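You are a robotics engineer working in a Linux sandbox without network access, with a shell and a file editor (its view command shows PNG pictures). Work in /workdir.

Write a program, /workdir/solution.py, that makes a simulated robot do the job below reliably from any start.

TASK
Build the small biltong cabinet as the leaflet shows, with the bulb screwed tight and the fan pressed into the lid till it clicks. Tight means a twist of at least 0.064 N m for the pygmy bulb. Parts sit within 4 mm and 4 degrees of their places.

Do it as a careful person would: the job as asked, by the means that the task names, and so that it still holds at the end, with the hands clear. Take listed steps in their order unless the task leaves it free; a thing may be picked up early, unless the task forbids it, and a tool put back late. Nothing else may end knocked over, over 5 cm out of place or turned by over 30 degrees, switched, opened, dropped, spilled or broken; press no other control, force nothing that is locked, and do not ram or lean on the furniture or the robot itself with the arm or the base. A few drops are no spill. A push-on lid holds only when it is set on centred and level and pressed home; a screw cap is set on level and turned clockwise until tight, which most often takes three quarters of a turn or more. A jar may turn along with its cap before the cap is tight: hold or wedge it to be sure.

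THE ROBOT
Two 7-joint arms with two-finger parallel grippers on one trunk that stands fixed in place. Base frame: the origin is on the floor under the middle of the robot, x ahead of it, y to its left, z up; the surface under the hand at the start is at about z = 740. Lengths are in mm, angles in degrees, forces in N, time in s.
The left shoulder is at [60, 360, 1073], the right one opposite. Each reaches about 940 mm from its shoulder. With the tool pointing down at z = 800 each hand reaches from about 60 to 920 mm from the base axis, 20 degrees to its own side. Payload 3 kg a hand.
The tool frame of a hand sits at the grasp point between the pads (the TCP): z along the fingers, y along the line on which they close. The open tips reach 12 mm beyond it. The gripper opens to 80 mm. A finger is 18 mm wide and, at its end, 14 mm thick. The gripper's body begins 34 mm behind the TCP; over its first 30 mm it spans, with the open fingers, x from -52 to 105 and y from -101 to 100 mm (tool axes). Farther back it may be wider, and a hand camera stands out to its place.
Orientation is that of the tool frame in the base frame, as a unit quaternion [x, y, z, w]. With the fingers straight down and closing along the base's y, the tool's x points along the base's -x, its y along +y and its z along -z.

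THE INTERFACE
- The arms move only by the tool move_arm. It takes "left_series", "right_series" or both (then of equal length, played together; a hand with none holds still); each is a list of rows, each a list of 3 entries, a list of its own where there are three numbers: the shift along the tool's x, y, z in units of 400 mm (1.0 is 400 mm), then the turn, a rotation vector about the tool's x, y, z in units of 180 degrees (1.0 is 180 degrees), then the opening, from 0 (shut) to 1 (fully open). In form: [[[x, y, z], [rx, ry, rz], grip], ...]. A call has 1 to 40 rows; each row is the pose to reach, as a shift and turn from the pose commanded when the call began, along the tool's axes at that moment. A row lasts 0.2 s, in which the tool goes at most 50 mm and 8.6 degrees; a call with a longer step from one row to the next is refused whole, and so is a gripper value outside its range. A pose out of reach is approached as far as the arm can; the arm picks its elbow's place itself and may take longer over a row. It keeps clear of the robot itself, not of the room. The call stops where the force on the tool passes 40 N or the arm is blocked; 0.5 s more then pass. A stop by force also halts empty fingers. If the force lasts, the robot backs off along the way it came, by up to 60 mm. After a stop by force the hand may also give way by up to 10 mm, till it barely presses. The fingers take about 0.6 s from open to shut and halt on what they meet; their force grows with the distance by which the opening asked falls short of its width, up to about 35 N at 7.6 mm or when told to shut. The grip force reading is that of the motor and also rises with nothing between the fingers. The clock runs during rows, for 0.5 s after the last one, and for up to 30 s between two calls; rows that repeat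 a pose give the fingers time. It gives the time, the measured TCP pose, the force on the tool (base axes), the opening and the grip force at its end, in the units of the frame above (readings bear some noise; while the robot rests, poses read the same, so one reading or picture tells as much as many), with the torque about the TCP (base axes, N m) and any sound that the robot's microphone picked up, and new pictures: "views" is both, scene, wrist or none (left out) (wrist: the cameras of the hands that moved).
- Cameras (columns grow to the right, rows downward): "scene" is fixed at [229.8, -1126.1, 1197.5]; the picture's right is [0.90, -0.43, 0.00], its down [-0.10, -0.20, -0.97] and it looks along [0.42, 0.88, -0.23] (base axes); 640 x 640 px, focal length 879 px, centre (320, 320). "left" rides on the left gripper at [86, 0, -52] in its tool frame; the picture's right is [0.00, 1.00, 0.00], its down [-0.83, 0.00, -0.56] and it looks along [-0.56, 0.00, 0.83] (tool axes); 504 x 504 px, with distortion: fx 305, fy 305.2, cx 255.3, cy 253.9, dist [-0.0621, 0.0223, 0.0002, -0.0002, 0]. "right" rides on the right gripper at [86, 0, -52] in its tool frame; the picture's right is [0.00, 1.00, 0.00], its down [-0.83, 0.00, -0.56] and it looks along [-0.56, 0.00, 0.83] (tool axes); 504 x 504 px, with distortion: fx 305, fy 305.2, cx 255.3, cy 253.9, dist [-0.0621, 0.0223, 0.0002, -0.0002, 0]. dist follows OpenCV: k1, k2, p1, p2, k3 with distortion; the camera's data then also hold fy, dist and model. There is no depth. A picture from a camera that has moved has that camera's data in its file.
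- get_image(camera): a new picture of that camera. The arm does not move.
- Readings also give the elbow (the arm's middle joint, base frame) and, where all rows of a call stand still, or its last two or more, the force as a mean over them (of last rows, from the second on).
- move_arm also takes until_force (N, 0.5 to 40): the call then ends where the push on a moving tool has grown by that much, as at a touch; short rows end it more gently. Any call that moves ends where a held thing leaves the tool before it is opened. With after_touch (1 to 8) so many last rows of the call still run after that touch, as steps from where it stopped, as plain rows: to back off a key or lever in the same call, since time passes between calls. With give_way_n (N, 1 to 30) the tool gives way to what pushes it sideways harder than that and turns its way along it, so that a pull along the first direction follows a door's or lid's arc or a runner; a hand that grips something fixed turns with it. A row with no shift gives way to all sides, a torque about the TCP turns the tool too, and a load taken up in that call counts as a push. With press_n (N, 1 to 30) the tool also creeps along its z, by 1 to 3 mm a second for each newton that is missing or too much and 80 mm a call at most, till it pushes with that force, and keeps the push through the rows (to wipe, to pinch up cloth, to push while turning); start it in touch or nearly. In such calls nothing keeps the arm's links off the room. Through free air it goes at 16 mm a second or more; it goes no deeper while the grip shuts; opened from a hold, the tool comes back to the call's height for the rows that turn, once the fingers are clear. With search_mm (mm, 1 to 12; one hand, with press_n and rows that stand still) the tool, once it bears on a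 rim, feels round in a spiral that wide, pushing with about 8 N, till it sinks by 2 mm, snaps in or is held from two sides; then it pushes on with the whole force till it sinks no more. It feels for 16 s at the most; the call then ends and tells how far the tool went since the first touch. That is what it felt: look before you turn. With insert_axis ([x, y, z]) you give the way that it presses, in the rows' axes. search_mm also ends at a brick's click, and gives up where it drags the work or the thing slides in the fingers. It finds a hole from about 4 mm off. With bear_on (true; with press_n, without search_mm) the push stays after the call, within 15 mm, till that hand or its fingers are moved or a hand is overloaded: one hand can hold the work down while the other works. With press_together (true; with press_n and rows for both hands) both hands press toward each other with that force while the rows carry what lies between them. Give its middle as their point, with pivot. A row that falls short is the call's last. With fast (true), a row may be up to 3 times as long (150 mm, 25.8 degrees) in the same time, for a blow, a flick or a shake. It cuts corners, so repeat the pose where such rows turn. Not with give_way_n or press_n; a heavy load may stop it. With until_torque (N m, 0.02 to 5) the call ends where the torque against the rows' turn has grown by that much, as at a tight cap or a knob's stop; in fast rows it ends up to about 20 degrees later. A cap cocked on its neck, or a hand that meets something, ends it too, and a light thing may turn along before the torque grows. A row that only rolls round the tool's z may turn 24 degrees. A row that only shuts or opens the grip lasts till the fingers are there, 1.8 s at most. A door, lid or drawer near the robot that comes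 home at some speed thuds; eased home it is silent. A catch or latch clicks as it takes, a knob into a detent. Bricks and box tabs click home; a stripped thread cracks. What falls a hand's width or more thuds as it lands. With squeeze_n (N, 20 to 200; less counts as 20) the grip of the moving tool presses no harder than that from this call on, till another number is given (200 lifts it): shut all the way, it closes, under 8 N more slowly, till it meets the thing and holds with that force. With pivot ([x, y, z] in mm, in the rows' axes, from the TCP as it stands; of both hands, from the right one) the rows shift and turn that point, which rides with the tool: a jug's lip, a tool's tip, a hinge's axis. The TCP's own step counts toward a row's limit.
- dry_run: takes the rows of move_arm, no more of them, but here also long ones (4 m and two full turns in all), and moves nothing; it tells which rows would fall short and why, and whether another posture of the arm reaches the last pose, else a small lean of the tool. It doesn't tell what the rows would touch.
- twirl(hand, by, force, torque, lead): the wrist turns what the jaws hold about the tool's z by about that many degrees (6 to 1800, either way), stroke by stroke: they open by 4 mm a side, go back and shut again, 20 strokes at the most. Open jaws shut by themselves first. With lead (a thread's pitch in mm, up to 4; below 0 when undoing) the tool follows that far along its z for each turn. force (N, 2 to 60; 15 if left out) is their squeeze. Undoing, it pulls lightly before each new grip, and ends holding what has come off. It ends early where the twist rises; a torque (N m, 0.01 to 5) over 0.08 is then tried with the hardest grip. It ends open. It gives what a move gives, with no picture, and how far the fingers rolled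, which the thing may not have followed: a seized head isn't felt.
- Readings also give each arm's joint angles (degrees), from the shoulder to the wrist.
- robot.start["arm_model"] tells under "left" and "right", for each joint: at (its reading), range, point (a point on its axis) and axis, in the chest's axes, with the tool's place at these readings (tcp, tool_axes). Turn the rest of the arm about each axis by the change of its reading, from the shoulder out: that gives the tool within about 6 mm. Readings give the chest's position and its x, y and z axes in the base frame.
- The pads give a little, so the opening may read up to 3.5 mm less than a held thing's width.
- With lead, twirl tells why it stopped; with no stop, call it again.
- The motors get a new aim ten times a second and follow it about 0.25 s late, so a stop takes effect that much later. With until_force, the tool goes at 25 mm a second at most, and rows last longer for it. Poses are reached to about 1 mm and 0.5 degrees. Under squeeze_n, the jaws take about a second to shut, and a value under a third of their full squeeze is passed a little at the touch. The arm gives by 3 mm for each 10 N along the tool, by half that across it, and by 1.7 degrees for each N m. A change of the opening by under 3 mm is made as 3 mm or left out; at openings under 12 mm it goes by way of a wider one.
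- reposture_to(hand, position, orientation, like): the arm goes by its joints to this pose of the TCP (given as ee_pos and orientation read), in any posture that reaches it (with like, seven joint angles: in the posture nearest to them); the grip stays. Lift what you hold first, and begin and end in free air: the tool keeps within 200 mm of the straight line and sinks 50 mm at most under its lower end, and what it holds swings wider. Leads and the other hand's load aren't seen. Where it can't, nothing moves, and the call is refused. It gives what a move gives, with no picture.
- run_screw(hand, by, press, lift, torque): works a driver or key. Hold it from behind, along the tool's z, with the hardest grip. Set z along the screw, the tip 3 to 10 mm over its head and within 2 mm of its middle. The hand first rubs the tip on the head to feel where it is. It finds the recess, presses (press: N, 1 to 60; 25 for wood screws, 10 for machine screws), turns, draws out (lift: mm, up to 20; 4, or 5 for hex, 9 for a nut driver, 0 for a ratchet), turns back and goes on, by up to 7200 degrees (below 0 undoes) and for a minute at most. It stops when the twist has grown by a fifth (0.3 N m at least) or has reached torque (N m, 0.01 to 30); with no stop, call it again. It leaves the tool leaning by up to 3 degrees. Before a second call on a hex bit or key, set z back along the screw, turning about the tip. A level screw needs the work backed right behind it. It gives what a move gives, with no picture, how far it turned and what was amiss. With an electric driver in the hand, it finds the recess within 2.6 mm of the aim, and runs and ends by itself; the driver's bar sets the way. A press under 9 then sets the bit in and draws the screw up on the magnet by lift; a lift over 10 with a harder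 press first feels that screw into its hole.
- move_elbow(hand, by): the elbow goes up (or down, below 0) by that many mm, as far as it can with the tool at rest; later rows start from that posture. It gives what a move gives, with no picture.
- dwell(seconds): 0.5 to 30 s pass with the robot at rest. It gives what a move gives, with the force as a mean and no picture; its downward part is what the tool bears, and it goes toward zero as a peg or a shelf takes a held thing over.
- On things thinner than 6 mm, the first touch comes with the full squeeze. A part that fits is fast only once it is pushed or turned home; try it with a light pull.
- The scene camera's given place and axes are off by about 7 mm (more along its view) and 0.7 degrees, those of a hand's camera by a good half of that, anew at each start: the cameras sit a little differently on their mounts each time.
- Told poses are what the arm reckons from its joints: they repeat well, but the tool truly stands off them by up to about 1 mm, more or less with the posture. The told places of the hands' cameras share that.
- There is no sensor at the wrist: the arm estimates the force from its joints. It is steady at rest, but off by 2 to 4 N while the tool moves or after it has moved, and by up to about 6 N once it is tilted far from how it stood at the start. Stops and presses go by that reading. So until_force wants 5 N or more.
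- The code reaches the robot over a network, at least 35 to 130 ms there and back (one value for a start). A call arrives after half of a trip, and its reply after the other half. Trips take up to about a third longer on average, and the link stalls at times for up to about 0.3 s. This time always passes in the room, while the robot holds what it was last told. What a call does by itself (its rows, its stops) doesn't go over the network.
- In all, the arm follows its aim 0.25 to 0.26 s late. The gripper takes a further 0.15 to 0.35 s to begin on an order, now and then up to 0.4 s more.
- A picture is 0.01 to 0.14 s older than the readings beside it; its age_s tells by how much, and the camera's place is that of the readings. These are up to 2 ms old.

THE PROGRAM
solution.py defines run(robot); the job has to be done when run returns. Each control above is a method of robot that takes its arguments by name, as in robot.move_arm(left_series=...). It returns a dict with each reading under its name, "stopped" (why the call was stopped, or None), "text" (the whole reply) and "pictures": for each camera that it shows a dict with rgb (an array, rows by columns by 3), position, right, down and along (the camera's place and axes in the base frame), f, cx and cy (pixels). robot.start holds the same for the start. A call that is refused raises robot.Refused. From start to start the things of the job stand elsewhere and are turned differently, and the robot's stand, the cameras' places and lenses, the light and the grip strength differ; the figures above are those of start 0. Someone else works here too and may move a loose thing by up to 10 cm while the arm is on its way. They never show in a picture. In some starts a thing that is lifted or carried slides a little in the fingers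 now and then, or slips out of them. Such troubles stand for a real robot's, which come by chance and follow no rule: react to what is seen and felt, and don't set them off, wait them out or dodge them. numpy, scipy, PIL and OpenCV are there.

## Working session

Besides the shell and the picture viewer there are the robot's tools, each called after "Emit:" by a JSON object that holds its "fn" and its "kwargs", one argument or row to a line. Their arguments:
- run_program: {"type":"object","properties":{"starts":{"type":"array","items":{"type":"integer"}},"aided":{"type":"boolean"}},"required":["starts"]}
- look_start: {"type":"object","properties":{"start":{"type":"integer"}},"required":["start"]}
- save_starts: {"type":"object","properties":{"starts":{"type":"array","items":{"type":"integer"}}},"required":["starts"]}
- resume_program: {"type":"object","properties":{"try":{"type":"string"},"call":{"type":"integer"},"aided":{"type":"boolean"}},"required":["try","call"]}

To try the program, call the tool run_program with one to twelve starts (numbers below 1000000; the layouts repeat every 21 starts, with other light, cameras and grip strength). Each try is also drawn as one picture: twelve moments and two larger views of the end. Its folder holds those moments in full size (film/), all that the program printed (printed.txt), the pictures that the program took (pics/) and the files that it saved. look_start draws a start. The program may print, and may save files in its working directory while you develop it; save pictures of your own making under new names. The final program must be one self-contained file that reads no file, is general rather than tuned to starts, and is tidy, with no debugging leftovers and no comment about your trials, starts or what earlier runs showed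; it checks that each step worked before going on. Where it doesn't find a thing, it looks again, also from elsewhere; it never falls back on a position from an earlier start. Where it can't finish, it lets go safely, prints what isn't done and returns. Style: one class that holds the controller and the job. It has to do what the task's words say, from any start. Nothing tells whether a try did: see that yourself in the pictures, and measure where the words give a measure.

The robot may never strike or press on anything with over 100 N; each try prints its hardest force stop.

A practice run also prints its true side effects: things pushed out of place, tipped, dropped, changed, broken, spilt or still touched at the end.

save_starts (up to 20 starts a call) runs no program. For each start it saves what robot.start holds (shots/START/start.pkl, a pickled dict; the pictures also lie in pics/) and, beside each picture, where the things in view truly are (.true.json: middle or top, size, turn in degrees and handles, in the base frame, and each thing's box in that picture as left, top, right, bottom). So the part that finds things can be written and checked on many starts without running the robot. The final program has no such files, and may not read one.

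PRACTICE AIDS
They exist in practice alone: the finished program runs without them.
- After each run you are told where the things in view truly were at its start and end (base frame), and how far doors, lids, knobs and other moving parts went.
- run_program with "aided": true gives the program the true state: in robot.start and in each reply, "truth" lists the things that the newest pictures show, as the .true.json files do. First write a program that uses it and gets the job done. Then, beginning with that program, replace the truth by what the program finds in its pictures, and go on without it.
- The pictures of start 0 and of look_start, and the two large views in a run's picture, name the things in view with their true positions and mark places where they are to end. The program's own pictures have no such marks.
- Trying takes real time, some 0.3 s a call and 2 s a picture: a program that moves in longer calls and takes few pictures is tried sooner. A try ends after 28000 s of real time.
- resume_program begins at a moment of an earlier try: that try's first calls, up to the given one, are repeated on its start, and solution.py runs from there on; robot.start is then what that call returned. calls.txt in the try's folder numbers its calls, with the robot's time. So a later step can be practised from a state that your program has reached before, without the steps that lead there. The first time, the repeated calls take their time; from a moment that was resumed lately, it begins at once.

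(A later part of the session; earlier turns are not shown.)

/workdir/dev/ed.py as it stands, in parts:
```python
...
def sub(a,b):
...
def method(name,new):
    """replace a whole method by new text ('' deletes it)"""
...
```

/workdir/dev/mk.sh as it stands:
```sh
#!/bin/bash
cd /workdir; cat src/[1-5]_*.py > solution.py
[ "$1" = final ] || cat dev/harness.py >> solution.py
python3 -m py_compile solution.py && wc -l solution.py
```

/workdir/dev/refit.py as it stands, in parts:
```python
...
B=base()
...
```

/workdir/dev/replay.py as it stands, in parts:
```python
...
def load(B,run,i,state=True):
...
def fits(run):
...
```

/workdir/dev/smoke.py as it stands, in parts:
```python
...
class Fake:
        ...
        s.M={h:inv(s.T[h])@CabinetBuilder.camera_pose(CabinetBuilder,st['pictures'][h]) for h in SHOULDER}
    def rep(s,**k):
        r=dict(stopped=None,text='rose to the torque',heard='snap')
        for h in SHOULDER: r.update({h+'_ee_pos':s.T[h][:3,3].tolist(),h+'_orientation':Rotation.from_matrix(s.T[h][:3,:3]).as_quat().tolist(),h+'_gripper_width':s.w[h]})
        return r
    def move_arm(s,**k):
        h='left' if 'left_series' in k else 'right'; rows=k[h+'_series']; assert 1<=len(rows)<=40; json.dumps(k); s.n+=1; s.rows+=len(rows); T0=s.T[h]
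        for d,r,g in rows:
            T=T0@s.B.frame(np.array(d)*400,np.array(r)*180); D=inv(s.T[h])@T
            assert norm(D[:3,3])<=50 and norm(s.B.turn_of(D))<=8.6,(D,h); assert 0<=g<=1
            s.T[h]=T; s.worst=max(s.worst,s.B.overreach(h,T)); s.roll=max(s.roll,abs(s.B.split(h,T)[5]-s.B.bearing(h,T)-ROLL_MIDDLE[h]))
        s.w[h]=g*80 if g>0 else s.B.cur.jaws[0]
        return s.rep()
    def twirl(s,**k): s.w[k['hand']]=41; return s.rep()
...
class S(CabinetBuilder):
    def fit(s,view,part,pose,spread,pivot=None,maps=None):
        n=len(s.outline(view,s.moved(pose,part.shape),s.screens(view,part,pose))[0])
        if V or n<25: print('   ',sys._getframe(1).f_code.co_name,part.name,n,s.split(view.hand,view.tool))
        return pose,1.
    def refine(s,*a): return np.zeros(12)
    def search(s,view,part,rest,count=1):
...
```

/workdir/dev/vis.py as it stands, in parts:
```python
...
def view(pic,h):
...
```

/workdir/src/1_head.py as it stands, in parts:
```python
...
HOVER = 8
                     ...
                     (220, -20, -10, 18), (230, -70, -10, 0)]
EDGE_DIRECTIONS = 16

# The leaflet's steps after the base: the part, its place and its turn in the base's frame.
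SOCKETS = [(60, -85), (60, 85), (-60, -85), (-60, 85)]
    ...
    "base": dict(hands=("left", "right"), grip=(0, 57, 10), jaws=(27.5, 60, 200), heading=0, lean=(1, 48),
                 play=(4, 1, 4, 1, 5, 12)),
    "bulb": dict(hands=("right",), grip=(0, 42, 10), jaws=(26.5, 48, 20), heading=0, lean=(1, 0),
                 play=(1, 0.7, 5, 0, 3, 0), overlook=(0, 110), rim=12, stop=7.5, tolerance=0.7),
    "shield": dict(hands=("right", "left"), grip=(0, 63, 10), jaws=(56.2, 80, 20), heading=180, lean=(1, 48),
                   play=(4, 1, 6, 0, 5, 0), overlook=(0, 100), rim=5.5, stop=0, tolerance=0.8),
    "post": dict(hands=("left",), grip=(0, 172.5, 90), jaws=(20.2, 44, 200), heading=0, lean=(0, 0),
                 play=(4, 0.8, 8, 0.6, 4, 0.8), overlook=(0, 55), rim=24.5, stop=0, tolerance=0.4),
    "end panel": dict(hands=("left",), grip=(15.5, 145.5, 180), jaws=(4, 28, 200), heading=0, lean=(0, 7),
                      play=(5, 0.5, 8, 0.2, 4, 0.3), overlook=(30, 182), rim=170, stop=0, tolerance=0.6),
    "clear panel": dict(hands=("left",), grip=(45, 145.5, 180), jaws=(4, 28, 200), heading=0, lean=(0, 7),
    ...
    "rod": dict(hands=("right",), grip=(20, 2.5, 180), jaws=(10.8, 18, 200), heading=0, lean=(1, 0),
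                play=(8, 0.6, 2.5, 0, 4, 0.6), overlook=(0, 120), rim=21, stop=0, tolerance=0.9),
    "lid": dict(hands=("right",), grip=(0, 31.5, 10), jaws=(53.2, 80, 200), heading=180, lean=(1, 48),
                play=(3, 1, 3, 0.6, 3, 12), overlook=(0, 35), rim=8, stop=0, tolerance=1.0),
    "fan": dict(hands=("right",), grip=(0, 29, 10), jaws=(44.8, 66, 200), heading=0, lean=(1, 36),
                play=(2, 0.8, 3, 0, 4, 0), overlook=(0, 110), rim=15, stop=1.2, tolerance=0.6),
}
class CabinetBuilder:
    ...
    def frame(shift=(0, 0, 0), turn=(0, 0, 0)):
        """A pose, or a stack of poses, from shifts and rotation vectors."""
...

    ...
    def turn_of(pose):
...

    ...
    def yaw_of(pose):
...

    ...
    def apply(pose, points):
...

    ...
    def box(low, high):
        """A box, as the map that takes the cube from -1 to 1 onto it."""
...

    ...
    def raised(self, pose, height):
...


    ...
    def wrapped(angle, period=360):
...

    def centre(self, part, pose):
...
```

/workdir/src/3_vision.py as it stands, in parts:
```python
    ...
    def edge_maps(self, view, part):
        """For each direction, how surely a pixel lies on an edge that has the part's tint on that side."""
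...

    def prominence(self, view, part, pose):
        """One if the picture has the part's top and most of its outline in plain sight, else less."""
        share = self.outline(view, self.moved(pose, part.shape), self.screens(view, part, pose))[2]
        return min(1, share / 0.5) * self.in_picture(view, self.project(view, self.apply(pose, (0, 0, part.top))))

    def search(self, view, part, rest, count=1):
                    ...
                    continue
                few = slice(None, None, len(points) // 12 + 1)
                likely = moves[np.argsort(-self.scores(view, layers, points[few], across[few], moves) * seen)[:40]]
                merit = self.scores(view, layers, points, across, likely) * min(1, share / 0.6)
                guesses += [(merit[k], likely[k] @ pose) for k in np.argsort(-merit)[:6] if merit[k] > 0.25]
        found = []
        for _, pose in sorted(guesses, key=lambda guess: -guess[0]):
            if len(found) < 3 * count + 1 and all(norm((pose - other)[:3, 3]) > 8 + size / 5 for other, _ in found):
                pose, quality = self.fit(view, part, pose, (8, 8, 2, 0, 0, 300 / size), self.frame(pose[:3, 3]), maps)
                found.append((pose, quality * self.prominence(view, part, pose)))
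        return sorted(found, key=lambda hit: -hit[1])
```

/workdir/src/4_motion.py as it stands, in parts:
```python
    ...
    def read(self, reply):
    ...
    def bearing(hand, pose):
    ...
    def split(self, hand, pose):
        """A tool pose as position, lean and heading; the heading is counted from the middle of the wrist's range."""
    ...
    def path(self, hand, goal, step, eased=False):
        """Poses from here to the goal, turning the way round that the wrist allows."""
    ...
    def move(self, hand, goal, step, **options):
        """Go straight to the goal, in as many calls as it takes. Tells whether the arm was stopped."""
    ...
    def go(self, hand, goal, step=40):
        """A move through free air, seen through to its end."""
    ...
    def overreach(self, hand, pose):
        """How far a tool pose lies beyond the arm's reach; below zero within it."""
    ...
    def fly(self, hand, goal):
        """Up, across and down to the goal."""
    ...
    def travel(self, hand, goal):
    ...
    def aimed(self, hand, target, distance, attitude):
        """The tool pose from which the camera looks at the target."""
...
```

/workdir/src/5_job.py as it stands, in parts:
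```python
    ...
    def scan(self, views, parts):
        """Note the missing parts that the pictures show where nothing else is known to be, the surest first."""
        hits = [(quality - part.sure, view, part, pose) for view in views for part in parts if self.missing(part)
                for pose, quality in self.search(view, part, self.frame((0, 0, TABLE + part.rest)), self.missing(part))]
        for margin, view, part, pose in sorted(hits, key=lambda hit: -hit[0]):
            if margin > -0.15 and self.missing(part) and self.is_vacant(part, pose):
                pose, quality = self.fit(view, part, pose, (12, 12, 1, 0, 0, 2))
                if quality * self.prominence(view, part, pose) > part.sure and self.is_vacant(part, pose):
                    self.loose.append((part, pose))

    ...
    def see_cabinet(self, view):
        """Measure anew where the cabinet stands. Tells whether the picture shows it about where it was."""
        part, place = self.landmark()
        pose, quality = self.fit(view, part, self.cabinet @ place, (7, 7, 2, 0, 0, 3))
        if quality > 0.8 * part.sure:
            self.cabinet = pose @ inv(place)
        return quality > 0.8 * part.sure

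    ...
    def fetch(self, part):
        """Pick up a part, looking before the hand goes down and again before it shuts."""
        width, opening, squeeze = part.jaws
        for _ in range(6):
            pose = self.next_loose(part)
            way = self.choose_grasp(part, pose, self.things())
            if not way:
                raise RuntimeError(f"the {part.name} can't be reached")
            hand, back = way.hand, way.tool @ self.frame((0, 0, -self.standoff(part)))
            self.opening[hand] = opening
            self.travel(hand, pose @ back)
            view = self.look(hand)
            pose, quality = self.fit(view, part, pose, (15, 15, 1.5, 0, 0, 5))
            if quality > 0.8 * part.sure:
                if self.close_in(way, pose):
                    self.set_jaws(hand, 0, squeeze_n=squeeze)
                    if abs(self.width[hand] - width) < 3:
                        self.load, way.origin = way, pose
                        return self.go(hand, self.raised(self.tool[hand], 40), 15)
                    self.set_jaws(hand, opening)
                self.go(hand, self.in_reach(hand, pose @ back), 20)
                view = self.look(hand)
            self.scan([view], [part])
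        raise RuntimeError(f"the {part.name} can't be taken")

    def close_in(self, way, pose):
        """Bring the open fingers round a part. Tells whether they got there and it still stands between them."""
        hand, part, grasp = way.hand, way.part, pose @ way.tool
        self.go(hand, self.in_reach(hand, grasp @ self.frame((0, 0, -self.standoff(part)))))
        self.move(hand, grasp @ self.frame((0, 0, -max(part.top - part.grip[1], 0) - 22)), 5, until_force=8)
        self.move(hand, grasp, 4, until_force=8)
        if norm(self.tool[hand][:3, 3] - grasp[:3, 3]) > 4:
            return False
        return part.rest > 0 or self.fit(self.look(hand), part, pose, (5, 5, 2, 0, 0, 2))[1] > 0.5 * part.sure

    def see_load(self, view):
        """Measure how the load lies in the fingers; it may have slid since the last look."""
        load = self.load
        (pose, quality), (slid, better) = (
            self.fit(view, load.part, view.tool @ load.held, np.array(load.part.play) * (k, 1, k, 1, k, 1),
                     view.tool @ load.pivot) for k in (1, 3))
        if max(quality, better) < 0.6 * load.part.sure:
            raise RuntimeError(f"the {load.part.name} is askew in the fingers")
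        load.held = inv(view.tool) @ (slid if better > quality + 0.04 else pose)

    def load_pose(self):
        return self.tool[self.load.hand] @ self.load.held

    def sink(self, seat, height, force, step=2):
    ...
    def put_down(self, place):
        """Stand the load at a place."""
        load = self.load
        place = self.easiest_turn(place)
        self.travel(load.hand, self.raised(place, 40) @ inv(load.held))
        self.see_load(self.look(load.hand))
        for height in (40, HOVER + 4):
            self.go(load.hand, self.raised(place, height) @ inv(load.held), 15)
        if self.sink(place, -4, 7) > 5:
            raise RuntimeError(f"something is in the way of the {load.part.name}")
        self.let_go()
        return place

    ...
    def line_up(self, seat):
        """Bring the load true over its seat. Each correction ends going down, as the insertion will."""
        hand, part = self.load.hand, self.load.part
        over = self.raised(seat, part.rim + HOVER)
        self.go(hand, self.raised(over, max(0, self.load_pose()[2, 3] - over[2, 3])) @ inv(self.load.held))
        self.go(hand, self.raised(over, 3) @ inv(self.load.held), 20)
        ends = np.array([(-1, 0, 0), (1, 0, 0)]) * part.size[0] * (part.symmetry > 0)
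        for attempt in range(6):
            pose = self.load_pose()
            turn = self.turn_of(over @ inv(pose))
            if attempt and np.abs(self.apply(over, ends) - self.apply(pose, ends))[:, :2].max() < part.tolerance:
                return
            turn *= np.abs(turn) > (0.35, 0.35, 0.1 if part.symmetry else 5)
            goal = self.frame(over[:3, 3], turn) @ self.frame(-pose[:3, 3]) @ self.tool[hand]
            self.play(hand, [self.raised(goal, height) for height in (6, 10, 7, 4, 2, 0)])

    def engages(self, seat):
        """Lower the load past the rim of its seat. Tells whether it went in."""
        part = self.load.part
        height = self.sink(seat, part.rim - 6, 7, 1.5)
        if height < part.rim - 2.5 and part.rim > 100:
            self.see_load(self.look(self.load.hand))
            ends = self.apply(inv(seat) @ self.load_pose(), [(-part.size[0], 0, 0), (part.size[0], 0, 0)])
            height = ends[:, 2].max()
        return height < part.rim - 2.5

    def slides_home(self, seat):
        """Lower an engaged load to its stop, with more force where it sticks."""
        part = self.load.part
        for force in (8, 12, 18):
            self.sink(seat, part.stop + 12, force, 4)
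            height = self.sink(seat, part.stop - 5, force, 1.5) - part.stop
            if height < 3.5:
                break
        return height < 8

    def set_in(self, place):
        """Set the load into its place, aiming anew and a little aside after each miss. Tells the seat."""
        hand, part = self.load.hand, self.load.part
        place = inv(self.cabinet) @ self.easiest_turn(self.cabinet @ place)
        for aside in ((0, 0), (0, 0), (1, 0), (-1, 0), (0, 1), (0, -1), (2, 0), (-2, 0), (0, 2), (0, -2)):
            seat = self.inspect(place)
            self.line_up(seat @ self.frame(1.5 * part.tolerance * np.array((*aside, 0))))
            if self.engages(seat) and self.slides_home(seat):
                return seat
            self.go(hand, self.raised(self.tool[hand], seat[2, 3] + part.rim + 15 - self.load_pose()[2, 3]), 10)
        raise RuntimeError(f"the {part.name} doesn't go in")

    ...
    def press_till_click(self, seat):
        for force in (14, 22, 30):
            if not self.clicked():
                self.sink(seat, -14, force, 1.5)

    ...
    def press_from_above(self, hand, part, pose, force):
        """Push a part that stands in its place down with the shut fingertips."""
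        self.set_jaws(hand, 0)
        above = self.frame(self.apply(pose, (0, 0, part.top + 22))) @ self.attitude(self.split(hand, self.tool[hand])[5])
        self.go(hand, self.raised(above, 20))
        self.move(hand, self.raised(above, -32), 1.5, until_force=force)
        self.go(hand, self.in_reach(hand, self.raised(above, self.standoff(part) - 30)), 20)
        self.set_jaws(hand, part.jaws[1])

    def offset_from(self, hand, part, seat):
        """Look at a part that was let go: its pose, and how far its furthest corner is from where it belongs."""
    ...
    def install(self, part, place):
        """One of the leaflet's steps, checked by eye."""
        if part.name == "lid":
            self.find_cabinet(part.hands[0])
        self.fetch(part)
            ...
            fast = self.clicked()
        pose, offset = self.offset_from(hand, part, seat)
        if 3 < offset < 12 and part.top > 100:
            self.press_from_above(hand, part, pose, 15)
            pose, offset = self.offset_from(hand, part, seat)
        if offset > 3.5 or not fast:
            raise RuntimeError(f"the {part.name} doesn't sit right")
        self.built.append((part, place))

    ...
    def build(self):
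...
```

```bash
cd /workdir/dev; cat > stat.py <<'E'
from refit import *
import collections
S=collections.defaultdict(list)
for run in sys.argv[1:]:
    last=None
    for i,who,n,pose,spread,pivot,P,q in fits(run):
        if who in('search','scan') or (who=='<genexpr>' and last==(i,n)): continue
        last=(i,n); d=pickle.load(open(f'/workdir/runs/{run}/v{i:03d}.pkl','rb'))
        pv=pose if pivot is None else pivot; D=inv(pv)@P@inv(pose)@pv
        S[n,who].append(np.r_[q,D[:3,3],B.turn_of(D)])
np.set_printoptions(precision=1)
for k in sorted(S):
    a=np.array(S[k]); print(*k,len(a),'q %.2f %.2f'%(a[:,0].min(),np.median(a[:,0])),'med',np.median(a[:,1:],0),'max',np.abs(a[:,1:]).max(0))
E
mv stat.py stats.py; python3 stats.py 023_start{0,1,7,12} | sed 's/  */ /g'; grep -h -B1 -A3 "lined up" ../runs/023_start{0,1,7,12}/printed.txt | grep -E "sink" | awk '{print $3,$4,$5,$(NF-3)}' | sort | uniq -c | awk '{printf "%s %s %s %s; ", $2,$3,$4,substr($5,1,1)}'
```

```text
base <genexpr> 6 q 0.39 0.59 med [-0. -0.4 -0.5 -0.1 0.1 -2.2] max [1.3 1.1 3.2 1.3 1.4 8. ]
base close_in 6 q 0.03 0.60 med [-0. -0.6 0.3 0. 0. -0.4] max [4.9 5. 1.1 0. 0. 1. ]
base fetch 6 q 0.74 0.85 med [0.6 0.9 0.6 0. 0. 0. ] max [2.1 2.7 2.8 0. 0. 2. ]
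base see_cabinet 32 q 0.23 0.86 med [ 0.1 -0. -0. 0. 0. -0. ] max [4.2 3. 5.2 0. 0. 2.8]
bulb <genexpr> 4 q 0.49 0.60 med [ 0. -0. -0.1 -0. -0.2 0. ] max [0.9 0.1 0.5 0. 0.6 0. ]
bulb fetch 4 q 0.80 0.84 med [ 2. 0.7 -0.2 -0. 0. -0. ] max [3.8 2.6 0.9 0. 0. 0. ]
bulb offset_from 4 q 0.57 0.63 med [ 0.2 -0.4 -0.3 0. -0.1 0. ] max [0.4 0.5 0.7 0.1 0.1 0. ]
clear panel <genexpr> 8 q 0.52 0.56 med [-0.1 0. 0.7 -0. -0.3 -0. ] max [4. 0.1 3. 0.1 0.7 0. ]
clear panel fetch 4 q 0.43 0.47 med [ 4. -0.2 0.1 0. 0. 0.2] max [8.8 1. 1.1 0. 0. 0.3]
clear panel offset_from 4 q 0.64 0.66 med [-0.2 0.2 -0.2 -0.1 -0.1 0.1] max [0.3 0.2 0.5 0.2 0.1 0.2]
end panel <genexpr> 16 q 0.49 0.63 med [-0. 0. -0.2 -0. -0.3 0. ] max [3.1 0.1 7.5 0.1 1.3 0.1]
end panel between_supports 6 q 0.00 0.42 med [-0.9 0.1 -0. -0. -0. -0. ] max [0.9 0.6 0. 0. 0. 0. ]
end panel fetch 8 q 0.45 0.55 med [-0.1 -0.2 -0.5 -0. 0. 0.2] max [5. 4.6 1.5 0. 0. 0.3]
end panel offset_from 10 q 0.37 0.41 med [-0.3 0.1 0.3 -0. -0.3 0. ] max [0.5 0.2 4.2 0.1 0.5 0.3]
fan <genexpr> 5 q 0.37 0.72 med [ 0. -0.1 0.4 -0. 0.6 0. ] max [2. 0.8 1.6 0. 3.9 0. ]
fan close_in 5 q 0.64 0.67 med [ 0.6 0.5 -0.6 -0. 0. 0. ] max [2.2 0.8 1.6 0. 0. 0. ]
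fan fetch 5 q 0.76 0.81 med [ 0.2 0.6 -0.2 0. -0. -0. ] max [4.4 3. 1.7 0. 0. 0. ]
fan offset_from 1 q 0.69 0.69 med [-1. -0.8 -0.9 -0.3 0.3 -0. ] max [1. 0.8 0.9 0.3 0.3 0. ]
frame see_cabinet 16 q 0.45 0.60 med [ 0. 0. -0.2 0. -0. 0. ] max [1.2 0.5 0.9 0. 0. 0.1]
lid <genexpr> 1 q 0.40 0.40 med [ 1.9 -0.2 -0.9 0. 2.6 0.3] max [1.9 0.2 0.9 0. 2.6 0.3]
lid close_in 1 q 0.58 0.58 med [-0.1 -0.1 -0.6 -0. 0. 0.1] max [0.1 0.1 0.6 0. 0. 0.1]
lid fetch 2 q 0.55 0.68 med [ 0.4 0.2 0.5 -0. 0. -0. ] max [0.6 0.4 1.1 0. 0. 0.1]
lid offset_from 1 q 0.67 0.67 med [-1.9 -0.2 0.7 0.2 -0.3 0. ] max [1.9 0.2 0.7 0.2 0.3 0. ]
lid see_cabinet 1 q 0.55 0.55 med [ 1.5 0.4 0.3 0. -0. 0. ] max [1.5 0.4 0.3 0. 0. 0. ]
post <genexpr> 16 q 0.51 0.69 med [ 0.1 -0. -1.3 -0. -0. -0. ] max [0.8 0.1 5.8 0.3 0.6 0.3]
post fetch 16 q 0.59 0.69 med [ 1.1 1.6 -0.5 -0. 0. 0.7] max [10.2 5.9 1.9 0. 0. 7.5]
post offset_from 16 q 0.70 0.82 med [ 0.2 -0.1 -0.7 0. 0. -0. ] max [0.5 0.5 1.4 0.2 0.2 0.4]
post top between_supports 24 q 0.37 0.58 med [-0. -0. -0. 0. 0. -0.] max [0.3 0.4 0. 0. 0. 0. ]
rod <genexpr> 12 q 0.36 0.51 med [ 0.2 -0.2 1.5 -0. -0.2 -0.1] max [1.1 0.3 3.2 0. 3. 0.4]
rod fetch 8 q 0.67 0.71 med [ 1.1 -0.4 -0.1 -0. -0. 0. ] max [7.4 4.6 2. 0. 0. 0.5]
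rod offset_from 3 q 0.56 0.57 med [ 0.5 -0.2 -0.9 -0. -0.1 -0.2] max [1.2 0.3 2.5 0. 0.8 0.4]
shield <genexpr> 4 q 0.83 0.87 med [-0.3 -0. 0.3 0. -0.1 -0. ] max [0.4 0.2 0.9 0. 0.5 0. ]
shield close_in 4 q 0.65 0.72 med [ 0.1 -0.1 -0.2 -0. 0. 0. ] max [0.3 0.3 0.6 0. 0. 0. ]
shield fetch 4 q 0.64 0.78 med [ 1.3 1. -0.5 0. -0. 0. ] max [7.4 4.3 3. 0. 0. 0. ]
shield offset_from 4 q 0.88 0.89 med [-0.3 -0.1 2.3 -0. 0. -0. ] max [0.3 0.5 2.5 0.1 0.3 0. ]
-0.5 F7: 1.7 F; -0.5 F7: 1.8 T; -0.5 F7: 1.9 F; -0.5 F7: 2.1 T; -3.8 F8: -1.0 F; -5.0 F8: -0.2 F; -5.0 F8: -0.2 T; -5.0 F8: -0.3 T; -5.0 F8: -0.4 T; -5.0 F8: -0.5 T; -5.0 F8: -1.1 T; -5.0 F8: -1.2 T; -5.0 F8: -1.4 F; -5.0 F8: -1.5 T; -5.0 F8: -1.9 T; -5.0 F8: -2.0 T; -5.0 F8: -2.4 T; -5.0 F8: -2.6 F; -5.0 F8: -3.8 F; -5.0 F8: -3.9 F; -5.0 F8: -5.4 F; -5.0 F8: -5.7 F; -5.0 F8: 0.0 T; -5.0 F8: 0.3 T; -5.0 F8: 1.5 T; -5.0 F8: 1.7 T; -5.0 F8: 1.8 T; -5.0 F8: 2.0 T; 15.0 F7: 14.8 F; 15.0 F7: 14.9 F; 15.0 F7: 15.0 F; 164.0 F7: 163.4 F; 164.0 F7: 163.6 F; 164.0 F7: 163.8 F; 164.0 F7: 164.0 F; 164.0 F7: 164.1 F; 164.0 F7: 164.2 F; 164.0 F7: 164.6 F; 18.5 F7: 17.9 F; 18.5 F7: 18.1 F; 18.5 F7: 18.2 F; 18.5 F7: 18.3 F; 18.5 F7: 18.4 F; 18.5 F7: 18.5 F; 18.5 F7: 18.6 F; 18.5 F7: 18.8 F; 18.5 F7: 19.1 F; 18.5 F7: 19.3 F; 2.0 F7: 2.9 F; 2.5 F8: 8.0 T; 2.5 F8: 8.2 T; 2.5 F8: 8.5 T; 6.0 F7: 8.0 T; 6.0 F7: 8.2 F; 6.0 F7: 8.5 F; 9.0 F7: 9.7 F; 
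```

```bash
cd /workdir; cat > /tmp/p.py <<'E'
import sys; sys.path.insert(0,'/workdir/dev')
from ed import *
for a,b in [('play=(4, 1, 4, 1, 5, 12)','play=(4, 2, 4, 1, 2, 15)'),('play=(1, 0.7, 5, 0, 3, 0)','play=(1, 0.7, 2, 0, 2, 0)'),
 ('play=(4, 1, 6, 0, 5, 0)','play=(2, 1, 2, 0, 2, 0)'),('play=(4, 0.8, 8, 0.6, 4, 0.8)','play=(2, 0.8, 2, 0.6, 1.5, 0.8)'),
 ('play=(8, 0.6, 2.5, 0, 4, 0.6)','play=(3, 0.6, 2, 0, 2, 0.6)'),('play=(3, 1, 3, 0.6, 3, 12)','play=(2, 1, 2, 0.6, 1.5, 8)'),
 ('play=(2, 0.8, 3, 0, 4, 0)','play=(2, 0.8, 2, 0, 2, 0)')]: sub(a,b)
s=open('/workdir/src/1_head.py').read().replace('play=(5, 0.5, 8, 0.2, 4, 0.3)','play=(3, 0.5, 2, 0.2, 1, 0.3)'); open('/workdir/src/1_head.py','w').write(s)
sub('EDGE_DIRECTIONS = 16\n','EDGE_DIRECTIONS = 16\nPLAUSIBLE = 0.28  # how well a picture must bear out a pose that is already known closely\n')
method('see_load','''
    def see_load(self, view):
        """Measure how the load lies in the fingers. The further it seems to have slid, the clearer that must be."""
        load, maps, fits = self.load, self.edge_maps(view, self.load.part), []
        for slide, doubt in ((1, 0), (4, 0.07), (9, 0.1)):
            spread = np.array(load.part.play) * (slide ** 0.5, 1, slide, 1, slide, 1)
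            pose, quality = self.fit(view, load.part, view.tool @ load.held, spread, view.tool @ load.pivot, maps)
            fits.append((quality - doubt, pose))
        quality, pose = max(fits, key=lambda fit: fit[0])
        if quality < PLAUSIBLE:
            raise RuntimeError(f"the {load.part.name} is askew in the fingers")
        load.held = inv(view.tool) @ pose
''')
sub('''    def prominence(self''','''    def fit_resting(self, view, part, pose, shift, turn):
        """A fit of a part whose height is known from what it rests on."""
        found, quality = self.fit(view, part, pose, (shift, shift, 3, 0, 0, turn), self.frame(pose[:3, 3]))
        return self.raised(found, pose[2, 3] - found[2, 3]), quality

    def prominence(self''')
sub('''                pose, quality = self.fit(view, part, pose, (8, 8, 2, 0, 0, 300 / size), self.frame(pose[:3, 3]), maps)
''','''                pose, quality = self.fit_resting(view, part, pose, 8, 300 / size, maps)
''')
sub('''pose, shift, turn):
        """A fit''','''pose, shift, turn, maps=None):
        """A fit''')
sub('(shift, shift, 3, 0, 0, turn), self.frame(pose[:3, 3]))','(shift, shift, 2, 0, 0, turn), self.frame(pose[:3, 3]), maps)')
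sub('self.fit(view, part, pose, (12, 12, 1, 0, 0, 2))','self.fit_resting(view, part, pose, 12, 2)')
sub('self.fit(view, part, pose, (15, 15, 1.5, 0, 0, 5))','self.fit_resting(view, part, pose, 15, 6)')
sub('self.fit(self.look(hand), part, pose, (5, 5, 2, 0, 0, 2))[1] > 0.5 * part.sure','self.fit_resting(self.look(hand), part, pose, 4, 2)[1] > PLAUSIBLE')
sub('self.fit(view, part, self.cabinet @ place, (7, 7, 2, 0, 0, 3))','self.fit_resting(view, part, self.cabinet @ place, 7, 3)')
sub('''        for height in (40, HOVER + 4):
            self.go(load.hand, self.raised(place, height) @ inv(load.held), 15)
        if self.sink(place, -4, 7) > 5:
''','''        for height in (40, 18):
            self.go(load.hand, self.raised(place, height) @ inv(load.held), 15)
        self.sink(place, -10, 7)
        if self.height_over(place) > 12:
''')
method('sink','''
    def height_over(self, seat):
        return self.load_pose()[2, 3] - seat[2, 3]

    def sink(self, seat, height, force, step=1.5):
        """Lower the load to a height over its seat. Tells whether it touched something on the way."""
        hand, drop = self.load.hand, self.height_over(seat) - height
        return drop > 0 and self.move(hand, self.raised(self.tool[hand], -drop), step, until_force=force)
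''')
method('engages','''
    def engages(self, seat):
        """Lower the load past the rim of its seat. Tells whether it went in."""
        load, part = self.load, self.load.part
        touched = self.sink(seat, part.rim - 6, 7)
        caught = self.height_over(seat) - part.rim
        if touched and caught > 2:  # it hangs lower in the fingers than it seemed to
            load.held = inv(self.tool[load.hand]) @ self.raised(self.load_pose(), -caught)
        if caught < -2.5 and part.rim > 100:  # a panel that is caught by one corner gives way by turning
            self.see_load(self.look(load.hand))
            ends = self.apply(inv(seat) @ self.load_pose(), [(-part.size[0], 0, 0), (part.size[0], 0, 0)])
            caught = ends[:, 2].max() - part.rim
        return caught < -2.5
''')
method('slides_home','''
    def slides_home(self, seat):
        """Lower an engaged load, with more force where it sticks. Tells whether it came to rest on something."""
        stop = self.load.part.stop
        for force in (8, 12, 18):
            touched = self.sink(seat, stop + 12, force, 4) or self.sink(seat, stop - 9, force)
            if self.height_over(seat) < stop + 3.5:
                break
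        return touched
''')
sub("seat[2, 3] + part.rim + 15 - self.load_pose()[2, 3]), 10)","part.rim + 15 - self.height_over(seat)), 10)")
sub("self.raised(over, max(0, self.load_pose()[2, 3] - over[2, 3]))","self.raised(over, max(0, self.height_over(over)))")
sub('self.sink(seat, -14, force, 1.5)','self.sink(seat, -14, force)')
method('offset_from','''
    def examine(self, hand, part, seat):
        """Look at a part that was let go, from more sides if it seems amiss: its pose, and how far off that is."""
        fits = []
        for turn in (0, 60, -60):
            if turn:
                attitude = self.attitude(self.bearing(hand, seat) + turn)
                self.travel(hand, self.aimed(hand, self.apply(seat, (0, 0, part.top)), 250, attitude))
            pose, quality = self.fit(self.look(hand), part, seat, (3, 3, 10, 1, 1, 3))
            offset = norm(self.apply(pose, part.bulk) - self.apply(seat, part.bulk), axis=1).mean()
            if quality > max(PLAUSIBLE, 0.6 * part.sure):
                if offset < 4:
                    return pose, offset
                fits.append((quality, pose, offset))
        if not fits:
            raise RuntimeError(f"the {part.name} is not where it was put")
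        return max(fits, key=lambda fit: fit[0])[1:]
''')
sub('''        pose, offset = self.offset_from(hand, part, seat)
        if 3 < offset < 12 and part.top > 100:
            self.press_from_above(hand, part, pose, 15)
            pose, offset = self.offset_from(hand, part, seat)
        if offset > 3.5 or not fast:
''','''        pose, offset = self.examine(hand, part, seat)
        if offset > 4 and part.top > 100:
            self.press_from_above(hand, part, pose, 15)
            pose, offset = self.examine(hand, part, seat)
        if offset > 4 or not fast:
            self.loose.append((part, pose))
''')
sub('''        self.go(hand, self.raised(above, 20))
''','''        self.fly(hand, self.raised(above, 20))
''')
E
python3 /tmp/p.py; cat > dev/harness.py <<'E'


# ---------------- dev harness
import pickle, time, traceback, sys, builtins
np.set_printoptions(precision=1, suppress=True, linewidth=220)
NAMES={'cabinet base':'base','pygmy bulb':'bulb','slotted drip shield':'shield','grooved post':'post','notched end panel':'end panel','clear wide panel':'clear panel','hanging rod':'rod','cabinet lid':'lid','blue fan':'fan'}
def log(*a): builtins.print(*a,file=open('log.txt','a'))
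def print(*a):
    log(*a)
    if not str(a[0]).startswith('Setback'): builtins.print(*a)
class Spy:
    def __init__(s, r): s.r=r; s.start=r.start; s.Refused=r.Refused; s.n=0; s.truth=None; s.t=0; s.B=None; s.inhand=None
    def __getattr__(s, k):
        def f(**kw):
            rep=getattr(s.r,k)(**kw); s.n+=1; s.t=rep.get('t',s.t)
            if k=='get_image': s.truth=rep.get('truth')
            else:
                h='left' if 'left_series' in kw or kw.get('hand')=='left' else 'right'
                if rep.get('heard'): log(f'   [{s.n}] t={s.t:.0f} HEARD',rep['heard'])
                if rep['stopped'] and 'as much as was asked' not in rep['stopped'] and 'twist' not in rep['stopped']: log(f'   [{s.n}] t={s.t:.0f} STOP',rep['stopped'][:120],rep[h+'_ee_pos'],rep[h+'_gripper_width'])
                if k=='twirl': log('   twirl',rep.get('fingers rolled'),rep[h+'_ee_pos'],(rep['stopped'] or '')[-30:])
                s.last=rep
            L=s.B and s.B.load
            if L and rep.get('truth'):
                T=s.B.frame(rep[L.hand+'_ee_pos'],Rotation.from_quat(rep[L.hand+'_orientation']).as_rotvec(degrees=True))
                tr=[t for t in rep['truth'] if NAMES.get(t['name'])==L.part.name]
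                if tr:
                    t=min(tr,key=lambda t:norm(s.B.centre(L.part,T@L.held)-t['centre'])); c=s.B.apply(inv(T),t['centre'])
                    if not hasattr(L,'c'): L.c=c
                    if norm(c-L.c)>3: log(f"   [{s.n}] t={s.t:.0f} DRIFT {L.part.name}",c-L.c,'tilt',t['tilt'],'at',t['centre'],'tcp',T[:3,3],'w',rep[L.hand+'_gripper_width']); L.c=c
            return rep
        return f
class Dev(CabinetBuilder):
    nv=0
    def look(s, hand):
        v=super().look(hand); s.nv+=1; v.id=s.nv; v.truth=s.robot.truth
        cv2.imwrite(f'v{v.id:03d}.png', v.rgb.astype(np.uint8)[:,:,::-1])
        pickle.dump(dict({k:x for k,x in vars(v).items() if k not in('rgb','chroma')},grey=s.grey[hand],mount_error=dict(s.mount_error),width=dict(s.width),loose=[(p.name,P) for p,P in s.loose],built=[(p.name,P) for p,P in s.built],cabinet=s.cabinet,load=s.load and dict(vars(s.load),part=s.load.part.name),call=s.robot.n,mounts=s.mounts,greys=s.grey,opening=s.opening),open(f'v{v.id:03d}.pkl','wb'))
        return v
    def vs(s, view, part, pose):
        n={'post top':'post'}.get(part.name,part.name)
        tr=[t for t in view.truth or [] if NAMES.get(t['name'])==n]
        if not tr: return ''
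        zc={'base':28.5,'lid':16,'shield':38.5}.get(n,part.box[2,3]); c=s.apply(pose,(0,0,zc))
        t=min(tr,key=lambda t:norm(c-t['centre']))
        return f"err {c-t['centre']} tilt {t['tilt']}"+(f" dyaw {s.wrapped(s.yaw_of(pose)-t['yaw'],90):.1f}" if part.symmetry else '')
    def fit(s, view, part, pose, spread, pivot=None, maps=None):
        P,q=super().fit(view,part,pose,spread,pivot,maps)
        who=sys._getframe(1).f_code.co_name
        if who=='fit_resting': who=sys._getframe(2).f_code.co_name
        pv=pose if pivot is None else pivot; d=inv(pv)@P@inv(pose)@pv
        pickle.dump((view.id,who,part.name,pose,spread,pivot,P,q),open('fits.pkl','ab'))
        if who=='see_load': s.qs.append(round(q,2))
        elif who not in('scan','search'): log(f'   v{view.id} {who} {part.name} q{q:.2f} at {P[:3,3]} d {d[:3,3]} {s.turn_of(d)}',s.vs(view,part,P))
        return P,q
    def see_load(s, view):
        s.qs=[]; L=s.load; h=L.held
        try: super().see_load(view)
        finally: d=inv(L.pivot)@L.held@inv(h)@L.pivot; log(f'   v{view.id} see_load {L.part.name} q',*s.qs,f'd {d[:3,3]} {s.turn_of(d)}',s.vs(view,L.part,view.tool@L.held))
    def scan(s, views, parts):
        n=len(s.loose); super().scan(views,parts); log(f'   v{s.nv} scan:',*[f'{p.name}({P[0,3]:.0f},{P[1,3]:.0f},{P[2,3]:.0f})' for p,P in s.loose[n:]])
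    def choose_grasp(s, part, pose, *a):
        w=super().choose_grasp(part,pose,*a)
        if w: st=s.split(w.hand,pose@w.tool); log(f'   grasp {part.name} {w.hand} {st} cost {w.cost:.0f} over {s.overreach(w.hand,pose@w.tool):.0f}')
        else: log('   no grasp',part.name,pose[:3,3])
        return w
    def sink(s, seat, height, force, step=1.5):
        h=super().sink(seat,height,force,step)
        if step<4 or h: log(f'   sink to {height:.1f} F{force}: {s.height_over(seat):.1f}',h,(inv(seat)@s.load_pose())[:2,3],s.robot.last[s.load.hand+'_ft_force'])
        return h
    def set_jaws(s, hand, opening, **k):
        super().set_jaws(hand,opening,**k); log(f'   [{s.robot.n}] t={s.robot.t:.0f} jaws {opening} -> {s.width[hand]}',s.tool[hand][:3,3])
    def line_up(s, seat):
        n=s.robot.n; super().line_up(seat); d=inv(seat)@s.load_pose(); log(f'   lined up in {s.robot.n-n}',d[:3,3].round(2).tolist(),s.turn_of(d).round(2).tolist())
    def calibrate(s, hand):
        super().calibrate(hand); m=s.mount_error[hand]; log('   mount',hand,m[:3,3].round(2).tolist(),s.turn_of(m).round(2).tolist(),'cab',s.cabinet[:3,3],round(s.yaw_of(s.cabinet),2))
    def attempt(s, action, *a):
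        log(f'== [{s.robot.n}] t={s.robot.t:.0f} real={time.time()-T0:.0f}',action.__name__,a and getattr(a[0],'name',a[0]))
        return super().attempt(action,*a)
def run(robot):
    global T0; T0=time.time()
    try:
        R=Spy(robot); R.B=Dev(R); R.B.build()
    except Exception: print(traceback.format_exc()[-600:])
E
dev/mk.sh; cd dev; sed -i 's/if V or n<25: print/if (V or n<25) and sys._getframe(2).f_code.co_name!="scan": print/; s/return s.rep()$/return s.rep(**k)/' smoke.py; python3 - <<'E'
s=open('smoke.py').read()
s=s.replace("    def rep(s,**k):\n        r=dict(stopped=None,","    def rep(s,**k):\n        r=dict(stopped='x' if k.get('until_force') and s.B.load and s.B.load_pose()[2,3]<(s.B.seatz-7) else None,")
s=s.replace("    def refine(s,*a)","    seatz=0\n    def slides_home(s,seat): s.seatz=seat[2,3]+s.load.part.stop; r=super().slides_home(seat); s.seatz=0; return r\n    def refine(s,*a)")
open('smoke.py','w').write(s)
E
python3 smoke.py q 0 7 12
```

```text
1156 solution.py
Setback: the bulb doesn't go in.
Setback: the bulb doesn't go in.
Setback: the bulb doesn't go in.
Setback: the bulb doesn't go in.
Setback: the bulb doesn't go in.
Stopped, as the bulb doesn't go in. Not done: bulb, shield, post, post, post, post, end panel, end panel, clear panel, clear panel, rod, rod, rod, lid, fan.
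0 430 2845 83 over -1 roll 117 5s base:l-9/0/c0
Setback: the bulb doesn't go in.
Setback: the bulb doesn't go in.
Setback: the bulb doesn't go in.
Setback: the bulb doesn't go in.
Setback: the bulb doesn't go in.
Stopped, as the bulb doesn't go in. Not done: bulb, shield, post, post, post, post, end panel, end panel, clear panel, clear panel, rod, rod, rod, lid, fan.
7 444 2943 86 over -0 roll 132 5s fan:r-48/0/c9 base:l-17/0/c0
Setback: the bulb doesn't go in.
Setback: the bulb doesn't go in.
Setback: the bulb doesn't go in.
Setback: the bulb doesn't go in.
Setback: the bulb doesn't go in.
Stopped, as the bulb doesn't go in. Not done: bulb, shield, post, post, post, post, end panel, end panel, clear panel, clear panel, rod, rod, rod, lid, fan.
12 430 2842 83 over -0 roll 117 5s base:l-19/0/c0
```

```bash
cd /workdir/dev; sed -i "s/s.B.load_pose()\[2,3\]<(s.B.seatz-7)/(s.T[s.B.load.hand]@s.B.load.held)[2,3]<(s.B.seatz-7)/" smoke.py; python3 smoke.py q 0 7 12; cat > sum.sh <<'E'
#!/bin/bash
# usage: sum.sh runnumber
for d in /workdir/runs/$1_start*; do echo "## $(basename $d): $(tail -1 $d/log.txt | cut -c1-110)"; grep -E "Setback|HEARD|STOP|DRIFT|scan:$" $d/log.txt | grep -v "HEARD snap" | cut -c1-170 | sed 's/  */ /g' | uniq | head -${2:-12}; done
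E
chmod +x sum.sh
```

```text
    between_supports end panel 16 [ 598.   140.  1050.5   -0.     0.    90. ]
The cabinet is built.
0 326 2576 80 over 2 roll 138 4s base:l-9/0/c0 shield:r205/42/c27 fan:r29/0/c0 lid:r195/21/c12 fan:r20/0/c0
    between_supports end panel 15 [ 598.   140.  1050.5    0.     0.    90. ]
The cabinet is built.
7 325 2567 80 over 2 roll 134 4s fan:r-48/0/c9 base:l-17/0/c0 shield:r202/33/c18 lid:r190/21/c11 fan:r20/0/c0
    between_supports end panel 16 [ 598.   140.  1050.5    0.     0.    90. ]
The cabinet is built.
12 328 2609 80 over 2 roll 138 4s base:l-19/0/c0 shield:l-197/42/c35 fan:r26/0/c0 lid:r195/12/c7 fan:r20/0/c0
```

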